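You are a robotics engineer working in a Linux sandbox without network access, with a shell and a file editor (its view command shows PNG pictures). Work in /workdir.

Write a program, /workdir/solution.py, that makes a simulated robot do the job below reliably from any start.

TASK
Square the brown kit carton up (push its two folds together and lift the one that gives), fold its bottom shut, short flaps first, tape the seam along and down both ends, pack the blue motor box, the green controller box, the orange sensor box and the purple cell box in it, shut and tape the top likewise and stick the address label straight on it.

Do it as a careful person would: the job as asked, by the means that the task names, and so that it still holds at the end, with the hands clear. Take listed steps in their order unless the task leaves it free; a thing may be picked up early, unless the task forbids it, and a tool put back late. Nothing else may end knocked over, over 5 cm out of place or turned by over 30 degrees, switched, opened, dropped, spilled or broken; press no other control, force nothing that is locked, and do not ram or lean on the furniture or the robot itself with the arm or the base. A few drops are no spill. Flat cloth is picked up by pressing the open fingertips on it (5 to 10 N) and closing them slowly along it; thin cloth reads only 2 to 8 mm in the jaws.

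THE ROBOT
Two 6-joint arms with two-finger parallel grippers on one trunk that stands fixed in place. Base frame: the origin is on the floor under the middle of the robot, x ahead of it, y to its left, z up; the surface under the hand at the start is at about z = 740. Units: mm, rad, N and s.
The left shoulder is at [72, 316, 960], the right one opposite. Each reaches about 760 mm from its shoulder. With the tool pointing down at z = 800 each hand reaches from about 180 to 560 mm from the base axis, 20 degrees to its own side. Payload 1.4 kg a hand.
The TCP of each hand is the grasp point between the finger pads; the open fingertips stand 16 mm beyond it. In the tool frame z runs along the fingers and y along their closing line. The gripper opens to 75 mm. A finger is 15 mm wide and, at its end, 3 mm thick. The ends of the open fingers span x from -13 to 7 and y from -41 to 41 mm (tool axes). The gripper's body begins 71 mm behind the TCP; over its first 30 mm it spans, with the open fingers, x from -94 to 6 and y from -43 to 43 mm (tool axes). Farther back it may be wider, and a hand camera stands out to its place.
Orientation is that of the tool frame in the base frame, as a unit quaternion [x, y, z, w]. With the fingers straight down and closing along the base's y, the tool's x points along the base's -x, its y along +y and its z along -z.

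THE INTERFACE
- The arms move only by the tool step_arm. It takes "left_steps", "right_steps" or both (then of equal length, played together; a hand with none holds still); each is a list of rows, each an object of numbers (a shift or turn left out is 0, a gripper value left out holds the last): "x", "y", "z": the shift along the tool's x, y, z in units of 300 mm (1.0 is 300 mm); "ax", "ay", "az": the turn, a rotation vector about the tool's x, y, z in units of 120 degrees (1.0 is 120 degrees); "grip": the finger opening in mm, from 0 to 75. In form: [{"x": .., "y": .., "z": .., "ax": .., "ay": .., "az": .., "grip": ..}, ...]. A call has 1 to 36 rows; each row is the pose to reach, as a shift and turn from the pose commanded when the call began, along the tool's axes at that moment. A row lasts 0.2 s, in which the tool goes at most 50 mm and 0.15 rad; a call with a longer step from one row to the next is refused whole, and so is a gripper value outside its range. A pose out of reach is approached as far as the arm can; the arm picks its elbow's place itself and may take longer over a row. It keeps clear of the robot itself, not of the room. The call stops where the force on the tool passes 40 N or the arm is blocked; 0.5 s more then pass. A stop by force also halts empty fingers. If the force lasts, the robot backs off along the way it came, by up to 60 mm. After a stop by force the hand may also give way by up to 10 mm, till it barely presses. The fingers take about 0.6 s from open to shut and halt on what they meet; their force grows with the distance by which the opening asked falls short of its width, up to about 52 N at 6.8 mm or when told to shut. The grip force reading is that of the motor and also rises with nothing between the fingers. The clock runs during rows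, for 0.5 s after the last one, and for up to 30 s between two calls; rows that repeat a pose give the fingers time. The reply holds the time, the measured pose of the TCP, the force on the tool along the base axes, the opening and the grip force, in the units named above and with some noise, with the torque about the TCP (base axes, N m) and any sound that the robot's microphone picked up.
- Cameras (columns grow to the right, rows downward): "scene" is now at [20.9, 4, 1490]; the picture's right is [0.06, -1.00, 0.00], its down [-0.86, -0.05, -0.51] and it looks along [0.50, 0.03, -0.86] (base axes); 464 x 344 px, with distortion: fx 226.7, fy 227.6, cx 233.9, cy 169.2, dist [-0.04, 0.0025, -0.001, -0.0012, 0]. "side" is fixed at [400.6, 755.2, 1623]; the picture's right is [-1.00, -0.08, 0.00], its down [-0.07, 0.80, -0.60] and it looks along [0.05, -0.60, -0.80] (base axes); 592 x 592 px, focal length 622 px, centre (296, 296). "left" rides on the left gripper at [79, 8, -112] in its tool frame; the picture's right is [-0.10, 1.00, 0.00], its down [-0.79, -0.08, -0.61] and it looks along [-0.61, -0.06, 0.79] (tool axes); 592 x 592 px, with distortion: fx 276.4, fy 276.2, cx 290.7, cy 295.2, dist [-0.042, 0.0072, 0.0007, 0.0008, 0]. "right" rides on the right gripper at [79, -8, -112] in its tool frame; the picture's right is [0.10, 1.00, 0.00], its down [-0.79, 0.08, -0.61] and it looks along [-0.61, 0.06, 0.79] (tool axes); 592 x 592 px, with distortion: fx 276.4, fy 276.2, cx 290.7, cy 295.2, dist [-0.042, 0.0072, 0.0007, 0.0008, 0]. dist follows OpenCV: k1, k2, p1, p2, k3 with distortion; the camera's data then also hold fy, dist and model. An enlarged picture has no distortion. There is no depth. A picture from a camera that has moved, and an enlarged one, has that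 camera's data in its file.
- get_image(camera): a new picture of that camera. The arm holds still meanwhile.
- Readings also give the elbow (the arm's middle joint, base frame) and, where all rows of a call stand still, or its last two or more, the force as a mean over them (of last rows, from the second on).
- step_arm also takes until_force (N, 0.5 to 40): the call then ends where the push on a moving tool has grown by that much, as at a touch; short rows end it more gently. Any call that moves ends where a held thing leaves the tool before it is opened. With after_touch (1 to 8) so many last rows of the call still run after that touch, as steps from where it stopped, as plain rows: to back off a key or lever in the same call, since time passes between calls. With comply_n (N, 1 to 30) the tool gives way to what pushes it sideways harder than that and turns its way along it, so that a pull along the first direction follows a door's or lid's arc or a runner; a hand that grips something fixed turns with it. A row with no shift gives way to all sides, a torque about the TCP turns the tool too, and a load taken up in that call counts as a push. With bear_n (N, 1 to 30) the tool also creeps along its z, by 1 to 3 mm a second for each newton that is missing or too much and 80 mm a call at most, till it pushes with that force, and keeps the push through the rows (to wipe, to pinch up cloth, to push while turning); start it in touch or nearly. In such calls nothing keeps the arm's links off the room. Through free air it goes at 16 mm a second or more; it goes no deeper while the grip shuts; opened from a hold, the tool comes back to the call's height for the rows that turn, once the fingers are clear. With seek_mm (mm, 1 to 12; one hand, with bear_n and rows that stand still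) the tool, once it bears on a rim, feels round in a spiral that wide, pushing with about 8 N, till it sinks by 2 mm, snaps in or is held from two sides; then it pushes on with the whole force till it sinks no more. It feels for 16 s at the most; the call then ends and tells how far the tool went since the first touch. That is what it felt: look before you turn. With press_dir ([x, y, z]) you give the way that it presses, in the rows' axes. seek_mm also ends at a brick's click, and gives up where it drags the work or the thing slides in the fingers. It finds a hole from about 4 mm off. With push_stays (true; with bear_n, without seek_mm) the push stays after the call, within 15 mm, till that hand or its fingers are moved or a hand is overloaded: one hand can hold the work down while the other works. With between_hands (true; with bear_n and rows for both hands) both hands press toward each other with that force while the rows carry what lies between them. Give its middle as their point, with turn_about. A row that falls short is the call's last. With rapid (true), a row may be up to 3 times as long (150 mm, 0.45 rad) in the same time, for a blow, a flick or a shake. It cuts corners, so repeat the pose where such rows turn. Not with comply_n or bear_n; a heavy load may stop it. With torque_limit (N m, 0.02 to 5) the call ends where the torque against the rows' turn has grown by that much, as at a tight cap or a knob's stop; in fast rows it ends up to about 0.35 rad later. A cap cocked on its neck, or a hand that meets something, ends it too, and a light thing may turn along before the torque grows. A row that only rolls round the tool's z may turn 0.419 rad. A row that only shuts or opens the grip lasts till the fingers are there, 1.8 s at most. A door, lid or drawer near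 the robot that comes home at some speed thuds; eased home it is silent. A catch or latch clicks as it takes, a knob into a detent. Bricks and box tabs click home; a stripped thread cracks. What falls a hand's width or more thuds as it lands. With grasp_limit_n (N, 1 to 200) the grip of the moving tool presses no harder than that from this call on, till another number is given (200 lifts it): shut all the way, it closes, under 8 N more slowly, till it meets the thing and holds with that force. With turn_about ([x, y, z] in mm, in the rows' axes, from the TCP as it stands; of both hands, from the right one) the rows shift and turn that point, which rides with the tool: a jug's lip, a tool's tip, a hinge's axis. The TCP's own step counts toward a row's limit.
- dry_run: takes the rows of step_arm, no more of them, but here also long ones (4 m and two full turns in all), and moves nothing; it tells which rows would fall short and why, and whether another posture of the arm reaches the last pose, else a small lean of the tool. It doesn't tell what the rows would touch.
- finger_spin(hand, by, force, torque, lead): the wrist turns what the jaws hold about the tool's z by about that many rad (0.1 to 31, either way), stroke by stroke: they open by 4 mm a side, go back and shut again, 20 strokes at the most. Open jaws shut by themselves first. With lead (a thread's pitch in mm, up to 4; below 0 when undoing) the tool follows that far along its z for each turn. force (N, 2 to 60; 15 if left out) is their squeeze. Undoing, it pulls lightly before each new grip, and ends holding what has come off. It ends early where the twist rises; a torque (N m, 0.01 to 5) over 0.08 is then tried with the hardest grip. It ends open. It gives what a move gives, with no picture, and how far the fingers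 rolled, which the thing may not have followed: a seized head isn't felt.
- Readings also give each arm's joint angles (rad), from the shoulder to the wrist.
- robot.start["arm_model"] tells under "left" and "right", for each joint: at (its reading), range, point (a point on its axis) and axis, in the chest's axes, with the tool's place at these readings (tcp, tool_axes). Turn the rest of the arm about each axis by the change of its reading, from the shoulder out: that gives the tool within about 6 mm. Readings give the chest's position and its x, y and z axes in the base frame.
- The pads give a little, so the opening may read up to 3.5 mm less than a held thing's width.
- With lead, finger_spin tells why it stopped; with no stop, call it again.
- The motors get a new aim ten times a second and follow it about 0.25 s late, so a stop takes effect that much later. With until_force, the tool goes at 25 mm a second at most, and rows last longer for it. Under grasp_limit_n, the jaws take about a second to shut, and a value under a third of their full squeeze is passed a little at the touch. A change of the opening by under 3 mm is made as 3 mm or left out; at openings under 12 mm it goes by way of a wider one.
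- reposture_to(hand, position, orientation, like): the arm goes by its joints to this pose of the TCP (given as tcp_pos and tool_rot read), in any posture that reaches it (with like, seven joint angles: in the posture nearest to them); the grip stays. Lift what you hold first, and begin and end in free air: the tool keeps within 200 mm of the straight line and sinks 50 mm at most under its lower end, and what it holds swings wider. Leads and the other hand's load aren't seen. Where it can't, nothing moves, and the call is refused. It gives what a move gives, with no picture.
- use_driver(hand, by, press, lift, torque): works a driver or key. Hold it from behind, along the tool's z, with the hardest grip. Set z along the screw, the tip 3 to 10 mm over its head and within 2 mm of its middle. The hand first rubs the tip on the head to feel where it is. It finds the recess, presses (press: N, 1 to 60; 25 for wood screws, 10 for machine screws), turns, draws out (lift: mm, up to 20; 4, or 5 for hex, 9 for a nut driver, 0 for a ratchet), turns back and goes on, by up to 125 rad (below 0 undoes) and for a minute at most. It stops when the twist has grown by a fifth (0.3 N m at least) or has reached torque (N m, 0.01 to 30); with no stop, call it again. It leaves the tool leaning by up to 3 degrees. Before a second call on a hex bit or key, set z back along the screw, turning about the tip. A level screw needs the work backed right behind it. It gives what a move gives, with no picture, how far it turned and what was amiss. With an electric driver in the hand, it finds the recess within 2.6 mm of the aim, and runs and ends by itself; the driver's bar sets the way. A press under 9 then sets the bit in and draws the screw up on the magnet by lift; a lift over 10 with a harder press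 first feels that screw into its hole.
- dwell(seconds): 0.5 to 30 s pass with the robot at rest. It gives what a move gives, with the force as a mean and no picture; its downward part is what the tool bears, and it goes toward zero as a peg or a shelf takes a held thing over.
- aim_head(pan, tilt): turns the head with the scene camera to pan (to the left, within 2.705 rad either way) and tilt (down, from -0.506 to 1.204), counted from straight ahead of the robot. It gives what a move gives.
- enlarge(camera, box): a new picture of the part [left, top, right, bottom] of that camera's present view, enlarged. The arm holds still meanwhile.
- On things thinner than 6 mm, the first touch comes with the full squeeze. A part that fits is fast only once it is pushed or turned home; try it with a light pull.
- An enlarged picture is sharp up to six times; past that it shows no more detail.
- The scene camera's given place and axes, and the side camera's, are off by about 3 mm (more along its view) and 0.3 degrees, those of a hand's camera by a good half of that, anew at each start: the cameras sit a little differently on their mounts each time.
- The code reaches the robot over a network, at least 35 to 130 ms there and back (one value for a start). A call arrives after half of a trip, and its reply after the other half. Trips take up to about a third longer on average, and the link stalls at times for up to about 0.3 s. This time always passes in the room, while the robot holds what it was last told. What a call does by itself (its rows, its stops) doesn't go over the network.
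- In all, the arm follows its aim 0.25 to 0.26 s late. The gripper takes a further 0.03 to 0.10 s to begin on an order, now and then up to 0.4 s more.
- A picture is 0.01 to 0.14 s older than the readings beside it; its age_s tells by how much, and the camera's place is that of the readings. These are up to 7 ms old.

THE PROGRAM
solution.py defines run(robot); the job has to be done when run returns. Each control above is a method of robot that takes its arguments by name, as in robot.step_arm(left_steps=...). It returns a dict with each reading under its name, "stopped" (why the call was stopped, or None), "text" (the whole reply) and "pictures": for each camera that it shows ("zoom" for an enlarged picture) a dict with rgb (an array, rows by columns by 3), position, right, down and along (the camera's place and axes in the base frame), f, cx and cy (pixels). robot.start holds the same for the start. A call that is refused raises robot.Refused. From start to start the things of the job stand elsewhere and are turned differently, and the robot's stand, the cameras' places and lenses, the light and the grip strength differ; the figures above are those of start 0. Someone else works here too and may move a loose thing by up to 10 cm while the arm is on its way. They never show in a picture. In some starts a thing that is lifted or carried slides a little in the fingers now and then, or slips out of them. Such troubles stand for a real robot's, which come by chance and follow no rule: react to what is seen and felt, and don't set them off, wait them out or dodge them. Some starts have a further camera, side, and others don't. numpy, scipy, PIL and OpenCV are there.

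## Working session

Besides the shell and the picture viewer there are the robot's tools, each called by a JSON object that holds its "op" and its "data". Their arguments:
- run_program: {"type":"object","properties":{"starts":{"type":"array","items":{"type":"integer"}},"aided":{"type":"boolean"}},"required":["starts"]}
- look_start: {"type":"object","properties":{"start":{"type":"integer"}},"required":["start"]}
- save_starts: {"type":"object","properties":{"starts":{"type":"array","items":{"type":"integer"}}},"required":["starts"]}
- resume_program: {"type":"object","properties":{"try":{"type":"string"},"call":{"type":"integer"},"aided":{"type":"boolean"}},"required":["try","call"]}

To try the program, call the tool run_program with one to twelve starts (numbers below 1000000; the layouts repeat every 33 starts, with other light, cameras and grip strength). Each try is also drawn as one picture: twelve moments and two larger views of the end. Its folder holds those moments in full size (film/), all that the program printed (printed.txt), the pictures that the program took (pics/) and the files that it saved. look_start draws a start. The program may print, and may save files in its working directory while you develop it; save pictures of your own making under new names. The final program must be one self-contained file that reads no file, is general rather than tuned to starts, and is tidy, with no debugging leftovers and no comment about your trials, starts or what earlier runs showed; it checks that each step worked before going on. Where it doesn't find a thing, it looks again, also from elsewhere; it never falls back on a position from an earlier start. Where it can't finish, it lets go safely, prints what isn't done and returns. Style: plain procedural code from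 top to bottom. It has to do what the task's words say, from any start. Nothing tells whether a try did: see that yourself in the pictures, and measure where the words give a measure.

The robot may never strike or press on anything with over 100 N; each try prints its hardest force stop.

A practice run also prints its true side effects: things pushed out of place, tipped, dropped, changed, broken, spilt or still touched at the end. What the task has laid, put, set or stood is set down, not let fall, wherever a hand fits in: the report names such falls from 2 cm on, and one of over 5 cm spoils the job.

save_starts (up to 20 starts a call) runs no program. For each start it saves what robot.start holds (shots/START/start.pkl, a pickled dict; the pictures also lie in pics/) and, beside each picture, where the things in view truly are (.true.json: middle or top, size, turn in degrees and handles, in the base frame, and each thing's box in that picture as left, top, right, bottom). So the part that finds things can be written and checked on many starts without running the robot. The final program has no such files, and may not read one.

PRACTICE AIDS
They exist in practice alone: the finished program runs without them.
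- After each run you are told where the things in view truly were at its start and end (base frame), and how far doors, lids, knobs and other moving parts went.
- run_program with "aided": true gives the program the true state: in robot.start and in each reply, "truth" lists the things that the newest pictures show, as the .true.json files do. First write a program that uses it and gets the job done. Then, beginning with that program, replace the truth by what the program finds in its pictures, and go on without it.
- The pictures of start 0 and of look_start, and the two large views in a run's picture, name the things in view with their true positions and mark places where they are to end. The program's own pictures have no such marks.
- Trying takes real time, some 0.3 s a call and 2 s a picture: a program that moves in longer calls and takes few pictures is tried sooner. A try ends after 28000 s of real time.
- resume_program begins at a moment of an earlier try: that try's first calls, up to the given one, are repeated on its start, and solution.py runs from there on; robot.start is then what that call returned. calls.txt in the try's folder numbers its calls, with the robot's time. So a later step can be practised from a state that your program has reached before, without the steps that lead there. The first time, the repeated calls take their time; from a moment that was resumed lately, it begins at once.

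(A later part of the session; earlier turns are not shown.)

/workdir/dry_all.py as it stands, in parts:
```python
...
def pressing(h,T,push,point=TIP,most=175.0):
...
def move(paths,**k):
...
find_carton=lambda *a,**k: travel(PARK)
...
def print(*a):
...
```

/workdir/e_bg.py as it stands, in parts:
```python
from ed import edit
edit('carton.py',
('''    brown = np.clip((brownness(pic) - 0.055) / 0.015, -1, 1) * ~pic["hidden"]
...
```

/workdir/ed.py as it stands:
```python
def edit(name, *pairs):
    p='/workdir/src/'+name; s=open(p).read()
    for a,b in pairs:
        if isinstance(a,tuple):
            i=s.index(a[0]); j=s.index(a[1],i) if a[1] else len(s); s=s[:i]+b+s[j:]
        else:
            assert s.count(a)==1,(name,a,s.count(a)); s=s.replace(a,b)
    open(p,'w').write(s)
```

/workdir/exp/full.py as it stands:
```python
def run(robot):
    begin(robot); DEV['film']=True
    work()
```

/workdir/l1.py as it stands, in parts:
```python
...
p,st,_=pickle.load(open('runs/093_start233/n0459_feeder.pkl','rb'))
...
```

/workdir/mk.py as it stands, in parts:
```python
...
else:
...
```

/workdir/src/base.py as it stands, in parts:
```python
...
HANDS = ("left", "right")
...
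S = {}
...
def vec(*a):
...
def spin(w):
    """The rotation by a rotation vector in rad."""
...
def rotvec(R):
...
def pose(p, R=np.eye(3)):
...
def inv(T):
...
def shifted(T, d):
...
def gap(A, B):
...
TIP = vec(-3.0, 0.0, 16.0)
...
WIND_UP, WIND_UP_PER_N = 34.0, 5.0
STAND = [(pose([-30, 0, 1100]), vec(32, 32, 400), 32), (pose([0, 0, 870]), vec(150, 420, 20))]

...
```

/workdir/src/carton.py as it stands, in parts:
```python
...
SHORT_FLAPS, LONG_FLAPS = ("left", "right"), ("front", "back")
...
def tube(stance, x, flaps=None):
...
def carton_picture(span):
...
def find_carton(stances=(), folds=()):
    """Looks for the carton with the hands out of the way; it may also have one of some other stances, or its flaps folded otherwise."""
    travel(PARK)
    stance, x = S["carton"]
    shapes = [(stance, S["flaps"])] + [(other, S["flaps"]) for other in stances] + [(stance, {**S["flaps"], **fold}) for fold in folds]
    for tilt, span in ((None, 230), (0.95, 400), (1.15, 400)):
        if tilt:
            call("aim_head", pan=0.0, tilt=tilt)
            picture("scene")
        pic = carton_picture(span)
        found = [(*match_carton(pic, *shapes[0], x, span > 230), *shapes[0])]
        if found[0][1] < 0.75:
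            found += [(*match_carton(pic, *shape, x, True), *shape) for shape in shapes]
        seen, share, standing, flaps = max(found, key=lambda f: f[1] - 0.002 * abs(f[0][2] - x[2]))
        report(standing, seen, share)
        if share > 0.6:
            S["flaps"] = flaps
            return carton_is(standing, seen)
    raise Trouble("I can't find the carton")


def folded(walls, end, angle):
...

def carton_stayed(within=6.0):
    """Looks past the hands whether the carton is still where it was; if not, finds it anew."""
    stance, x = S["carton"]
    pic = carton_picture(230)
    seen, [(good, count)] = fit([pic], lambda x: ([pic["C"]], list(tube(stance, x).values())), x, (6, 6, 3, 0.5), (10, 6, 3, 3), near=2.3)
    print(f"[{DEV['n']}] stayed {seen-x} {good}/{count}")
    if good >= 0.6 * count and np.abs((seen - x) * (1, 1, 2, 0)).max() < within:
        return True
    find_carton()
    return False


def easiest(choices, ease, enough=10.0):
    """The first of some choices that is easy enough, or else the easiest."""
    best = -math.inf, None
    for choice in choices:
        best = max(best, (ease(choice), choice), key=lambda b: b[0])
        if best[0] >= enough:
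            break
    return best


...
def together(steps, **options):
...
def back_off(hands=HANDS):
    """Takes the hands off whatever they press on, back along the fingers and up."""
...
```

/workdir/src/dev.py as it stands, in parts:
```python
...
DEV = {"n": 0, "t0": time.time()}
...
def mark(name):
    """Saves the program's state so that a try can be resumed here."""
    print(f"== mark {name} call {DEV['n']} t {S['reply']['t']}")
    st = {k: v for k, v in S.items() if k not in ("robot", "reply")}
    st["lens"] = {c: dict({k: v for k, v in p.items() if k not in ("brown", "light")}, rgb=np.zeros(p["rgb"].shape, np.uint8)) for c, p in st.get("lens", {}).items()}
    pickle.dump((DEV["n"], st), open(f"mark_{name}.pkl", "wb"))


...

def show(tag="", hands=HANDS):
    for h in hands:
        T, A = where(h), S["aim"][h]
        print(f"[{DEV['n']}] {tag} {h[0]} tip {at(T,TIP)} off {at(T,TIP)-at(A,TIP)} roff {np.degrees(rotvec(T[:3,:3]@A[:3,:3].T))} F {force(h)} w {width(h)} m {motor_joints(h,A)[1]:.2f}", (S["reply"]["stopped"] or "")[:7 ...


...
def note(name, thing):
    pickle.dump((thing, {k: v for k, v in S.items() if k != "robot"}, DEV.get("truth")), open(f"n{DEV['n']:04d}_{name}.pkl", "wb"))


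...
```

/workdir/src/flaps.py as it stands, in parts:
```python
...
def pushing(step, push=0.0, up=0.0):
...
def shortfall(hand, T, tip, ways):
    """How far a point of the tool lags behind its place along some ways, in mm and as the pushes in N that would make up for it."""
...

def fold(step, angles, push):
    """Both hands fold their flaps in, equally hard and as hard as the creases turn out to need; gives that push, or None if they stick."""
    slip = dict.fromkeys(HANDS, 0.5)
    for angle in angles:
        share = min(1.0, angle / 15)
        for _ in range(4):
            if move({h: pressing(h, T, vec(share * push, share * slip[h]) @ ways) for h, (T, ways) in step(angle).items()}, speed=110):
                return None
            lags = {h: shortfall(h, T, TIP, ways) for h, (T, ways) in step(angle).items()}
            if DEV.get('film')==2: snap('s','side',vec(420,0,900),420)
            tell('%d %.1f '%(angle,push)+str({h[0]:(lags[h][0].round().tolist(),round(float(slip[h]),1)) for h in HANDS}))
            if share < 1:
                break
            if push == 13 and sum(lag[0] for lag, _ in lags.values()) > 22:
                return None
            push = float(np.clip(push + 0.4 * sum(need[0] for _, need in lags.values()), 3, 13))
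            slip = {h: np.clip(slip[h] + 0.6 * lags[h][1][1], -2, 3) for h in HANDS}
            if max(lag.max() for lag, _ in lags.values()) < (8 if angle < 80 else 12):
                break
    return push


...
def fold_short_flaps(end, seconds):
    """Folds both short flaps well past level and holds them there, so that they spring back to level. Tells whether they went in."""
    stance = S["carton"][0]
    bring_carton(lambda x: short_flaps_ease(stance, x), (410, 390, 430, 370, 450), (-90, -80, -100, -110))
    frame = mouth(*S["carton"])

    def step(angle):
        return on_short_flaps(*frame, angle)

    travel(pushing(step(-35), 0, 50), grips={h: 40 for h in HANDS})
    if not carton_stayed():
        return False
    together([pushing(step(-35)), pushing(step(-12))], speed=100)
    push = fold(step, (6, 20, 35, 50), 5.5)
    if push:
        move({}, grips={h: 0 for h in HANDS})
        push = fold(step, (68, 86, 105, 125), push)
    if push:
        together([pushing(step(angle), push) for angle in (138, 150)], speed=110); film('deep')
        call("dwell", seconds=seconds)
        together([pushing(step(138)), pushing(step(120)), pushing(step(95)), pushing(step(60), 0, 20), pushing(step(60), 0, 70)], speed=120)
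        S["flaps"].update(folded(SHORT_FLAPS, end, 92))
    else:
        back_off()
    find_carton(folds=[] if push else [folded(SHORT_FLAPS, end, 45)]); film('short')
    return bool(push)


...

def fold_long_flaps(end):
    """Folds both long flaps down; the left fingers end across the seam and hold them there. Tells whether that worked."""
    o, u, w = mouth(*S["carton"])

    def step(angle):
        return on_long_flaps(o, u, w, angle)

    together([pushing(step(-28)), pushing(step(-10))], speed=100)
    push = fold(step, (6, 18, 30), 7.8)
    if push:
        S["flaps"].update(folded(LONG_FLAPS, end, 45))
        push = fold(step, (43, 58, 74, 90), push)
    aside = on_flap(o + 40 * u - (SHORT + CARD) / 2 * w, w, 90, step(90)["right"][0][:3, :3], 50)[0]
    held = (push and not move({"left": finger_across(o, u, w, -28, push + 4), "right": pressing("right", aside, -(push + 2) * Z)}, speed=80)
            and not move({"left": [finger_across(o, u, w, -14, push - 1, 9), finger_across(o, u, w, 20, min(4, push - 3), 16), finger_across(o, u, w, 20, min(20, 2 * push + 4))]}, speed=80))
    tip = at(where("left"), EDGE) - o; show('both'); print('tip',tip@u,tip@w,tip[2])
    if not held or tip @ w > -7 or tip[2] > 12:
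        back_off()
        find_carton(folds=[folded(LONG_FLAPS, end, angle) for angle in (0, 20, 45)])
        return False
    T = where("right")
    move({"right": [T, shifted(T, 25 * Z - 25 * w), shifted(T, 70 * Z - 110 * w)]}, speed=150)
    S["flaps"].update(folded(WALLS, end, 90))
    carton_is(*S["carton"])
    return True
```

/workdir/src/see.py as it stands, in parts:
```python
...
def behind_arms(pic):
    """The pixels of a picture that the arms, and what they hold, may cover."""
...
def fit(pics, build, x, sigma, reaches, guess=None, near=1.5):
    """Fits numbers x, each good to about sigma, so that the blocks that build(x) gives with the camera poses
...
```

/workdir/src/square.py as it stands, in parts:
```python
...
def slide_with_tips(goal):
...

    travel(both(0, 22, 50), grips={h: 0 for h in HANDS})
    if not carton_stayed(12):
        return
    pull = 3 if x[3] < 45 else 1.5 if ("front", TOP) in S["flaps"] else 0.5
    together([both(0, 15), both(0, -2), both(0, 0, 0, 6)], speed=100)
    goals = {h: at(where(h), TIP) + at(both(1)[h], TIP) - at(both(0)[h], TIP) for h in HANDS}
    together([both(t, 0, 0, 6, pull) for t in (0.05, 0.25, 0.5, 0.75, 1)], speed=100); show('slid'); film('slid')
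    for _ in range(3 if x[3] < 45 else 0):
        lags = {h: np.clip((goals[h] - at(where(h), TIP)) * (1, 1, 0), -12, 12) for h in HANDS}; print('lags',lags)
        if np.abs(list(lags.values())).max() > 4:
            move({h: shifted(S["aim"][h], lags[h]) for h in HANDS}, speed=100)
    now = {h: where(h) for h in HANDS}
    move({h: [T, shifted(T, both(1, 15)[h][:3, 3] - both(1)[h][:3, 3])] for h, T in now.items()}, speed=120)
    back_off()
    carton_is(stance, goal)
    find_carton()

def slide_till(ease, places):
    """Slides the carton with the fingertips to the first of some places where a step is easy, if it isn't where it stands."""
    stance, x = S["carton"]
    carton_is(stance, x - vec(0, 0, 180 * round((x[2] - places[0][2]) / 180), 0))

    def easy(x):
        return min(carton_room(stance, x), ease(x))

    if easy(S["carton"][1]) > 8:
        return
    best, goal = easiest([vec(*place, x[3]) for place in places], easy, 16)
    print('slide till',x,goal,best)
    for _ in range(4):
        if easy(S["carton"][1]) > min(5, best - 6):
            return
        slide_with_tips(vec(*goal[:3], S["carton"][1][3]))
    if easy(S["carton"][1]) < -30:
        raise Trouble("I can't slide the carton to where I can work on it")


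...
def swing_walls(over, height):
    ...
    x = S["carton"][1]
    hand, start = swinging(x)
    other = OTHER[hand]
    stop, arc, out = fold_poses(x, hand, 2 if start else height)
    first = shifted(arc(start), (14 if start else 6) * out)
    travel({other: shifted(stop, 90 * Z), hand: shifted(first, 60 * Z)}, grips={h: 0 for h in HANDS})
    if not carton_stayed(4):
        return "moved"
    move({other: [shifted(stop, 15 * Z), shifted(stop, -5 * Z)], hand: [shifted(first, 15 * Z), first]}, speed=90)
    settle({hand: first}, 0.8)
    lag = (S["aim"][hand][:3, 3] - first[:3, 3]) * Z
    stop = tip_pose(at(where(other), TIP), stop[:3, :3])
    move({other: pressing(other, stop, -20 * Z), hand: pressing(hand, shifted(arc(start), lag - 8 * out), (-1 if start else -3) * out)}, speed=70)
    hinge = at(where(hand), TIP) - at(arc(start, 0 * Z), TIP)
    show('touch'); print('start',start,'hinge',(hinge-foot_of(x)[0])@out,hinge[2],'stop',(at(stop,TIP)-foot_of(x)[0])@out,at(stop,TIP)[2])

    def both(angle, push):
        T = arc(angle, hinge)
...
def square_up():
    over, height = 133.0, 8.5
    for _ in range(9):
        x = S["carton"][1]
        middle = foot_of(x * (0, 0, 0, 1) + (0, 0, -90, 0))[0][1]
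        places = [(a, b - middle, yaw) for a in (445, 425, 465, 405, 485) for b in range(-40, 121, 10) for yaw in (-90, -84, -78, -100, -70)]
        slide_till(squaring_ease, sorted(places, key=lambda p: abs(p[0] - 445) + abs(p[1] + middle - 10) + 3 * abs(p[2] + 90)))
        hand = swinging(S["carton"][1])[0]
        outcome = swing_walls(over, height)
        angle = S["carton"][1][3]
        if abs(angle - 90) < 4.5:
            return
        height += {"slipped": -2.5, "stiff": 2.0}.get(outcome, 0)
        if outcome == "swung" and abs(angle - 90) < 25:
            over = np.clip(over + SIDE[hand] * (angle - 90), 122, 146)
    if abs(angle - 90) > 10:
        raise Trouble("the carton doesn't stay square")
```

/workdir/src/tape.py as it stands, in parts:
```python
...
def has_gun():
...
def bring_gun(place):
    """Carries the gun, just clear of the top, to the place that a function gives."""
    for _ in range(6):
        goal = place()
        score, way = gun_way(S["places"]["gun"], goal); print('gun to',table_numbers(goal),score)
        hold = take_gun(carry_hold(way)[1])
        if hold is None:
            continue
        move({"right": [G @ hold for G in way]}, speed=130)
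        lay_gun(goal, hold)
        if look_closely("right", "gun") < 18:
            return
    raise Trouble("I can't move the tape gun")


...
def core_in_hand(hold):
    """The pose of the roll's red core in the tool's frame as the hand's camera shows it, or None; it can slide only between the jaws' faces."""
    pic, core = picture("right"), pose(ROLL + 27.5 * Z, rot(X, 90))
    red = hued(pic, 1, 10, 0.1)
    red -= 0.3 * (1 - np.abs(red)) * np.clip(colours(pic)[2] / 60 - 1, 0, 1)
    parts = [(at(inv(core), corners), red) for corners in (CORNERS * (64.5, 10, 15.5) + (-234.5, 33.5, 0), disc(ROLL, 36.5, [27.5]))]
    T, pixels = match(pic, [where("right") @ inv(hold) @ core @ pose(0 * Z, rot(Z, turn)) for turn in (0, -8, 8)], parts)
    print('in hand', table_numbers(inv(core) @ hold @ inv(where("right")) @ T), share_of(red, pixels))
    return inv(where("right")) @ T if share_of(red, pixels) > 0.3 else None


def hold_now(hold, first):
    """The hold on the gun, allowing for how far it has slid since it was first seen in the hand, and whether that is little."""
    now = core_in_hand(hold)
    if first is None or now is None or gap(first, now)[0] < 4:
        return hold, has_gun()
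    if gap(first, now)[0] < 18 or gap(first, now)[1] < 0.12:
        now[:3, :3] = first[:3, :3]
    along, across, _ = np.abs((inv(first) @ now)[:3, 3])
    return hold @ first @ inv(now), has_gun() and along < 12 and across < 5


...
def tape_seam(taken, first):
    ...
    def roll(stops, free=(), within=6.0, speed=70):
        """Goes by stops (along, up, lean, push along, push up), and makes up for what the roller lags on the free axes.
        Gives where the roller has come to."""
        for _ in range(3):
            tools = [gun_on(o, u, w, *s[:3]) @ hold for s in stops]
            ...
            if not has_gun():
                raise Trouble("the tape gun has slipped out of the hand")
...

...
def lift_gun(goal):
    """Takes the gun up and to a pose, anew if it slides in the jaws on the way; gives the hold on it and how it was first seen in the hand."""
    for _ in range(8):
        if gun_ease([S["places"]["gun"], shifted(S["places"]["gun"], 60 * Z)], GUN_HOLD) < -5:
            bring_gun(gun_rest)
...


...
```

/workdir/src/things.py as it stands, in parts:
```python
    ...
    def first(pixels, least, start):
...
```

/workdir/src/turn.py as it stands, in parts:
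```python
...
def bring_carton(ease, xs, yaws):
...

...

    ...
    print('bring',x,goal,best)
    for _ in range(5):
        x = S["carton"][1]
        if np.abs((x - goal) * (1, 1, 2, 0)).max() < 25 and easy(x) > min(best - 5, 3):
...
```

```bash
cd /workdir; cp -r src src_bak3; cat > e1.py <<'EOF'
from ed import edit
edit('tape.py',
 ("""for turn in (0, -8, 8)], parts)
    print('in hand'""", """for turn in (0, -8, 8)], parts, 3)
    print('in hand'"""),
 ("""    if first is None or now is None or gap(first, now)[0] < 4:
        return hold, has_gun()
    if gap(first, now)[0] < 18 or gap(first, now)[1] < 0.12:
        now[:3, :3] = first[:3, :3]
    along, across, _ = np.abs((inv(first) @ now)[:3, 3])
    return hold @ first @ inv(now), has_gun() and along < 12 and across < 5
""", """    if first is None or now is None:
        return hold, has_gun()
    along, across, _ = (inv(first) @ now)[:3, 3]
    far, turn = math.hypot(along, across), rotvec(first[:3, :3].T @ now[:3, :3])[2]
    slid = pose([along, across, 0], spin(turn * Z * (far > 18 and abs(turn) > 0.12))) if far > 4 else np.eye(4)
    return hold @ first @ inv(first @ slid), has_gun() and abs(along) < 12 and abs(across) < 5
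"""))
edit('carton.py',
 ("""            S["flaps"] = flaps
            return carton_is""", """            S["flaps"], S["carton picture"] = flaps, pic
            return carton_is"""),
 (("def carton_stayed(", "def easiest("), '''def carton_stayed(within=6.0):
    """Looks past the hands whether the carton's outline is still where it was when it was found; if not, finds it anew."""
    (stance, x), old = S["carton"], S["carton picture"]

    def outline_in(pic):
        seen, [(good, count)] = fit([pic], lambda x: ([pic["C"]], list(tube(stance, x).values())), x, (6, 6, 3, 0.5), (10, 6, 3, 3), near=2.3)
        return seen, (good + 1) / (count + 1)

    seen, share = outline_in(carton_picture(230))
    was, usual = outline_in(dict(old, hidden=old["hidden"] | behind_arms(old)))
    print(f"[{DEV['n']}] stayed {seen-x} {share:.2f} was {was-x} {usual:.2f}")
    if share >= min(0.6, 0.7 * usual) and min(np.abs((seen - at_first) * (1, 1, 2, 0)).max() for at_first in (x, was)) < within:
        return True
    find_carton()
    return False


'''))
edit('base.py',
 ("(pose([0, 0, 870]), vec(150, 420, 20))]", "(pose([0, 0, 870]), vec(150, 420, 20)), (pose([140, 0, 858]), vec(25, 420, 27))]"))
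edit('square.py',
 ("for _ in range(3 if x[3] < 45 else 0):", "for _ in range(3):"),
 ("def slide_till(ease, places):", "def slide_till(ease, places, least=8):"),
 ("""    if easy(S["carton"][1]) > 8:
        return
    best, goal = easiest([vec(*place, x[3]) for place in places], easy, 16)""", """    if easy(S["carton"][1]) > least:
        return
    best, goal = easiest([vec(*place, x[3]) for place in places], easy, least + 8)"""),
 ("""    for _ in range(4):
        if easy(S["carton"][1]) > min(5, best - 6):""", """    for _ in range(6):
        if easy(S["carton"][1]) > min(least - 3, best - 6):"""),
 ("""    move({other: [shifted(stop, 15 * Z), shifted(stop, -5 * Z)], hand: [shifted(first, 15 * Z), first]}, speed=90)
""", """    if move({other: [shifted(stop, 15 * Z), shifted(stop, -5 * Z)], hand: [shifted(first, 15 * Z), first]}, speed=90):
        back_off()
        find_carton()
        return "blocked"
"""),
 ("    over, height = 133.0, 8.5\n", "    over, height, least = 133.0, 8.5, 8\n"),
 ("3 * abs(p[2] + 90)))\n", "3 * abs(p[2] + 90)), least)\n"),
 ("""        height += {"slipped": -2.5, "stiff": 2.0}.get(outcome, 0)
""", """        height += {"slipped": -2.5, "stiff": 2.0}.get(outcome, 0)
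        least += 12 * (outcome == "blocked")
"""))
edit('turn.py', ("""    for _ in range(5):
        x = S["carton"][1]""", """    for _ in range(8):
        x = S["carton"][1]"""))
edit('flaps.py',
 ('''def fold(step, angles, push):
    """Both hands fold their flaps in, equally hard and as hard as the creases turn out to need; gives that push, or None if they stick."""
''', '''def fold(step, angles, push, trim=None):
    """Both hands fold their flaps in, equally hard and as hard as the creases turn out to need; gives that push, or None if they stick.
    With a trim the fingertips are aimed so much farther up their flaps, and a flap counts as stuck once one of them slides down it."""
'''),
 ("""            if move({h: pressing(h, T, vec(share * push, share * slip[h]) @ ways) for h, (T, ways) in step(angle).items()}, speed=110):
""", """            if move({h: pressing(h, shifted(T, (trim[h] if trim else 0) * ways[1]), vec(share * push, share * slip[h]) @ ways)
                     for h, (T, ways) in step(angle).items()}, speed=110):
"""),
 ("""            if share < 1:
                break
            if push == 13 and sum(lag[0] for lag, _ in lags.values()) > 22:
                return None
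""", """            if angle < 19:
                break
            if push == 13 and sum(lag[0] for lag, _ in lags.values()) > 22:
                return None
            if trim and angle < 60 and max(lag[1] for lag, _ in lags.values()) > 11:
                return None
"""),
 ("""        move({}, grips={h: 0 for h in HANDS})
        push = fold(step, (68, 86, 105, 125), push)
""", """        together([pushing(step(42)), pushing(step(20))], speed=110)
        move({}, grips={h: 0 for h in HANDS})
        push = fold(step, (50, 68, 86, 105, 125), push)
"""),
 ("""    together([pushing(step(-28)), pushing(step(-10))], speed=100)
    push = fold(step, (6, 18, 30), 7.8)
    if push:
        S["flaps"].update(folded(LONG_FLAPS, end, 45))
        push = fold(step, (43, 58, 74, 90), push)
""", """    trim = {"left": 0.0, "right": -4.0}
    for tries_left in (2, 1, 0):
        together([{h: shifted(T, trim[h] * ways[1]) for h, (T, ways) in step(angle).items()} for angle in (-28 if tries_left == 2 else 6, -10)], speed=100)
        push = fold(step, (6, 18), 7.4, trim)
        high = {h: -shortfall(h, T, TIP, ways)[0][1] for h, (T, ways) in step(18).items()}
        if not push or not tries_left or abs(high["left"] - high["right"]) < 3.5:
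            break
        trim = {h: np.clip(trim[h] + 2 - high[h], -16, 12) for h in HANDS}; print('trim', trim)
    push = push and fold(step, (30,), push - 0.5, trim)
    if push:
        S["flaps"].update(folded(LONG_FLAPS, end, 45))
        push = fold(step, (43, 58, 74, 90), push, trim)
"""))
edit('dev.py',
 ("""if k not in ("robot", "reply")}
    st["lens"]""", """if k not in ("robot", "reply", "carton picture")}
    st["lens"]"""),
 ("""{k: v for k, v in S.items() if k != "robot"}""", """{k: v for k, v in S.items() if k not in ("robot", "carton picture")}"""),
 ("""def show(tag""", """_stayed = carton_stayed


def carton_stayed(*a):
    if "carton picture" not in S:
        S["carton picture"] = carton_picture(230)
    return _stayed(*a)


def show(tag"""))
EOF
python3 e1.py && cat dry_all.py | head -70
```

```text
"""dry_all.py k...: the whole job after the survey on an ideal robot."""
exec(open("/workdir/lib.py").read()); exec(open("/workdir/lay.py").read().replace("from lib import *",""))
import time, traceback, builtins
class R:
    class Refused(Exception): pass
    def __init__(s): s.T={h:chain(h,motor_joints(h,PARK[h])[0])[2] for h in HANDS}; s.w={h:75. for h in s.T}; s.t=0; s.start=s.reply()
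    def reply(s):
        r={'t':s.t,'stopped':None,'text':'heard: rip snap','pictures':{}}
        for h,T in s.T.items(): r.update({h+'_tcp_pos':T[:3,3].tolist(),h+'_tool_rot':Rotation.from_matrix(T[:3,:3]).as_quat().tolist(),h+'_wrist_force':[0,0,0],h+'_torque':[0,0,0],h+'_width':s.w[h],h+'_finger_force':0})
        return r
    def held(s,h):
        p=s.T[h][:3,3]; P=S['places']
        for n,(half,*_) in BOXES.items():
            if n in S['things'] and np.linalg.norm(P[n][:3,3]-p)<55: return 2*half[1]-1
        return 22 if p[2]<800 else 3
    def step_arm(s,**k):
        DEV['n']+=1
        for h in s.T:
            rows=k.get(h+'_steps')
            if not rows: continue
            P=[s.T[h]@pose(np.array([r['x'],r['y'],r['z']])*300,spin(np.array([r['ax'],r['ay'],r['az']])*math.radians(120))) for r in rows]
            gaps=[gap(a,b) for a,b in zip([s.T[h]]+P,P)]; f=3 if k.get('rapid') else 1
            if not(max(d for d,a in gaps)<=50*f and max(a for d,a in gaps)<=0.15*f): raise s.Refused(str(('too long',h,max(d for d,a in gaps),max(a for d,a in gaps))))
            s.T[h]=P[-1]; s.w[h]=rows[-1].get('grip',s.w[h]); nr=len(rows)
            if s.w[h]==0 and 'grasp_limit_n' in k: s.w[h]=s.held(h)
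        s.t+=0.2*nr+0.5
        return s.reply()
    def __getattr__(s,name): return lambda **k: s.reply()
_where=where
def where(h):
    return S['ideal'].get(h,_where(h)) if 'ideal' in S else _where(h)
_pressing,_move=pressing,move
PR={}
def pressing(h,T,push,point=TIP,most=175.0):
    A=_pressing(h,T,push,point,most); PR[A.tobytes()]=T; return A
def move(paths,**k):
    out=_move(paths,**k)
    for h in paths: S['ideal'][h]=PR.get(S['aim'][h].tobytes(),S['aim'][h]) if not isinstance(paths[h],np.ndarray) and False else PR.get(np.asarray(paths[h]).reshape(-1,4,4)[-1].tobytes(),S['aim'][h])
    return out
settle=lambda *a,**k: None; picture=lambda *a,**k: {'hidden':0}
find_carton=lambda *a,**k: travel(PARK)
carton_stayed=lambda *a:True; look_closely=lambda *a:0; core_in_hand=lambda h:None; find=lambda n,a:it_is(n,S['places'][n])
see_label=lambda *a:None; label_seen=lambda T:(T,1); truth=lambda *a:{}
def trace(): builtins.print('   ',[(f.name,f.lineno) for f in traceback.extract_tb(sys.exc_info()[2])][1:])
def print(*a):
    if isinstance(a[0],str) and (a[0].startswith('[') or a[0] in ('tip','start','label before')) or not isinstance(a[0],str): return
    builtins.print('  ',*[round(x,1) if isinstance(x,float) else x for x in a])
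for k in map(int,sys.argv[1:]):
    t=time.time(); S.clear(); DEV['n']=0; blank(); r=R(); begin(r); keep={n:S[n] for n in ('reply','aim')}; T=layout(k); S.update(keep); S['ideal']={}
    carton_is("lying", [*table_numbers(T @ pose([SHORT / 2, 0, 0])), 2]); builtins.print('== layout',k)
    STEPS=(('gun',lambda:bring_gun(gun_rest)),)+STEPS[1:]
    work(); builtins.print('   sim %.0f s, calls %d, real %.0f'%(r.t,DEV['n'],time.time()-t),flush=True)
```

```bash
cd /workdir; cat > e2.py <<'EOF'
from ed import edit
edit('flaps.py',
 (("""    trim = {"left": 0.0, "right": -4.0}""", """    if push:
        S["flaps"].update(folded(LONG_FLAPS"""), """    trim = level_fingers(step)
    push = trim and fold(step, (30,), 6.9, trim)
"""),
 ("def fold_long_flaps(end):", '''def level_fingers(step):
    """Loads the long flaps a little, anew till both fingertips have the same leverage on them, as the carton is pushed over otherwise.
    Gives the trim for that, or None if a hand is stopped."""
    trim = {"left": 0.0, "right": -4.0}
    for first in (-28, 6, 6):
        together([{h: shifted(T, trim[h] * ways[1]) for h, (T, ways) in step(angle).items()} for angle in (first, -10)], speed=100)
        if not fold(step, (6, 18), 7.4, trim):
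            return None
        high = {h: -shortfall(h, T, TIP, ways)[0][1] for h, (T, ways) in step(18).items()}
        if abs(high["left"] - high["right"]) < 3.5:
            break
        trim = {h: np.clip(trim[h] + 2 - high[h], -16, 12) for h in HANDS}; print('trim', trim)
    return trim


def fold_long_flaps(end):'''))
EOF
python3 e2.py; cat mklib.py 2>/dev/null | head; ls *.py | tr '\n' ' '; head -c 600 lib.py
```

```text
a1.py a10.py a11.py a12.py a13.py a14.py a15.py a16.py a17.py a18.py a19.py a2.py a20.py a21.py a22.py a23.py a24.py a25.py a3.py a4.py a5.py a6.py a7.py a8.py a9.py b1.py b2.py b3.py b4.py b5.py b6.py b7.py b8.py c1.py c2.py c3.py c4.py d1.py d2.py d3.py dry.py dry_all.py dsum.py e1.py e2.py e3.py e_bal.py e_bg.py e_or.py e_turn.py ed.py f1.py f2.py f3.py f4.py f5.py g1.py g2.py g3.py g4.py g5.py g6.py g7.py h1.py h10.py h11.py h2.py h3.py h4.py h5.py h6.py h7.py h8.py h9.py i1.py i2.py j1.py j2.py j3.py j4.py k1.py k2.py k3.py k4.py k5.py l1.py l2.py l3.py l4.py l5.py l6.py l7.py lay.py lib.py mk.py sheet.py solution.py tab.py tm.py import glob,pickle,os,sys,json
from PIL import Image
for p in open('/workdir/src/ORDER').read().split(): exec(compile(open('/workdir/src/'+p).read(),p,'exec'))
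np.set_printoptions(precision=1, suppress=True, linewidth=170)
def grid(ims,cols,size,out='/workdir/v/a.png'):
    ims=[cv2.resize(np.ascontiguousarray(i),(size,int(size*i.shape[0]/i.shape[1])),interpolation=cv2.INTER_AREA) for i in ims]
    h=max(i.shape[0] for i in ims); W=np.zeros((h*((len(ims)+cols-1)//cols),size*cols,3),np.uint8)
    for k,i in enumerate(ims): W[h*(k//cols):h*(k//cols)+i.shape[0],size*(k%cols):size*(k%cols+1)]=i
  
```

```bash
cd /workdir; (python3 dry_all.py 13 15 16 19 21 23 > /tmp/d1.txt 2>&1 & python3 dry_all.py 24 25 26 29 30 31 > /tmp/d2.txt 2>&1; wait); cat /tmp/d1.txt /tmp/d2.txt | grep -E "== layout|sim |stop|packed|Error|Trace|tight|beyond|gun to|slide till" | cut -c1-170
```

```text
== layout 13
   gun to [ 355.1 -439.6   48. ] 13.0
   gun to [ 517.5 -395.5    0. ] 13.0
   slide till [430.   0. -22.  90.] [420.  20.  32.  90.] 25.0
   The carton is packed, taped and labelled.
   sim 513 s, calls 271, real 17
== layout 15
   gun to [ 425.2 -440.6   60. ] 8.5
   slide till [459.9 -47.4 -64.    2. ] [445. -65. -90.   2.] 16.9
   gun to [ 596.4 -382.4   -1.8] 8.5
   slide till [430.   0. -22.  90.] [420.  20.  32.  90.] 25.0
   The carton is packed, taped and labelled.
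   sim 521 s, calls 278, real 21
== layout 16
   gun to [ 472.7 -354.3   72. ] 12.8
   slide till [470.2  25.4 -96.    2. ] [445. -35. -90.   2.] 23.6
   beyond reach right [398.5 -67.5 837.6] [ 19.2  42.  151.1 -88.4  36.5 -78.4]
   gun to [ 673.3 -313.    -5.6] 12.8
   slide till [430.   0. -22.  90.] [420.  20.  32.  90.] 25.0
   The carton is packed, taped and labelled.
   sim 528 s, calls 280, real 20
== layout 19
   gun to [ 475.7 -398.3   72. ] 11.8
   slide till [529. -41. -90.   2.] [485. -85. -90.   2.] 14.5
   gun to [ 654.7 -346.8   -3. ] 11.8
   slide till [430.   0. -22.  90.] [420.  20.  32.  90.] 20.6
   The carton is packed, taped and labelled.
   sim 516 s, calls 276, real 21
== layout 21
   gun to [ 377.2 -381.6   60. ] 13.1
   beyond reach right [ 340.2 -111.5  856.4] [ 12.9  30.4 167.3 -88.3  30.8 -74.6]
   gun to [ 577.6 -394.    -1. ] 13.1
   slide till [430.   0. -22.  90.] [420.  20.  32.  90.] 25.0
   The carton is packed, taped and labelled.
   sim 512 s, calls 271, real 19
== layout 23
   gun to [ 400.1 -540.6   48. ] 9.4
   gun to [ 606.2 -431.4   -5.1] 9.4
   slide till [430.   0. -22.  90.] [420. -10.  32.  90.] 25.0
   The carton is packed, taped and labelled.
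   sim 517 s, calls 273, real 18
== layout 24
   gun to [ 472.7 -355.3   72. ] 12.6
   slide till [533.9  59.1 -87.    2. ] [445. -35. -90.   2.] 24.6
   beyond reach right [398.5 -67.5 837.6] [ 19.2  42.  151.1 -88.4  36.5 -78.4]
   gun to [ 671.7 -297.8   -3. ] 12.6
   slide till [430.   0. -22.  90.] [420.  20.  32.  90.] 25.0
   The carton is packed, taped and labelled.
   sim 530 s, calls 280, real 18
== layout 25
   gun to [ 392.2 -415.6   60. ] 10.0
   beyond reach left [379.1 178.3 847.6] [  0.7  34.  166.5 -89.   32.  -84.2]
   beyond reach left [372.5 167.5 851. ] [  1.7  33.9 166.4 -89.2  29.4 -84.3]
   beyond reach left [365.9 156.8 854.4] [  2.7  33.9 166.2 -89.5  26.8 -84.2]
   beyond reach right [364.2 -70.7 862.7] [ 18.7  34.8 158.1 -88.5  31.3 -79.2]
   gun to [ 570.7 -347.4   -2. ] 10.0
   slide till [430.   0. -22.  90.] [420.  20.  32.  90.] 25.0
   The carton is packed, taped and labelled.
   sim 515 s, calls 272, real 17
== layout 26
   gun to [ 371.2 -372.6   60. ] 10.4
   gun to [ 523.  -362.8   -6. ] 10.4
   slide till [430.   0. -22.  90.] [420.  20.  32.  90.] 25.0
   The carton is packed, taped and labelled.
   sim 532 s, calls 282, real 20
== layout 29
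   gun to [ 460.7 -389.3   72. ] 11.0
   slide till [489.  -27.9 -80.    2. ] [445. -65. -90.   2.] 25.0
   gun to [ 698.4 -328.     5. ] 11.0
   slide till [430.   0. -22.  90.] [420.  20.  32.  90.] 24.2
   The carton is packed, taped and labelled.
   sim 519 s, calls 276, real 17
== layout 30
   gun to [ 386.2 -396.6   60. ] 6.9
   gun to [ 546.7 -357.1   -5.6] 14.0
   slide till [430.   0. -22.  90.] [420.  20.  32.  90.] 25.0
   The carton is packed, taped and labelled.
   sim 511 s, calls 271, real 20
== layout 31
   gun to [ 424.7 -356.3   72. ] 11.6
   slide till [479.   9. -90.   2.] [425. -45. -84.   2.] 14.5
   beyond reach left [373.3 158.  847.4] [  6.2  32.3 167.  -88.7  36.6 -79.7]
   beyond reach left [367.3 147.3 851.7] [  7.1  32.2 166.9 -89.1  34.  -79.8]
   beyond reach left [361.3 136.7 856. ] [  8.1  32.2 166.6 -89.6  31.4 -79.7]
   gun to [ 617.5 -295.5    0. ] 11.6
   slide till [430.   0. -22.  90.] [420.  20.  32.  90.] 25.0
   The carton is packed, taped and labelled.
   sim 528 s, calls 277, real 21
```

```bash
cd /workdir; ./mk.py exp/full.py
```

```text
(no output)
```

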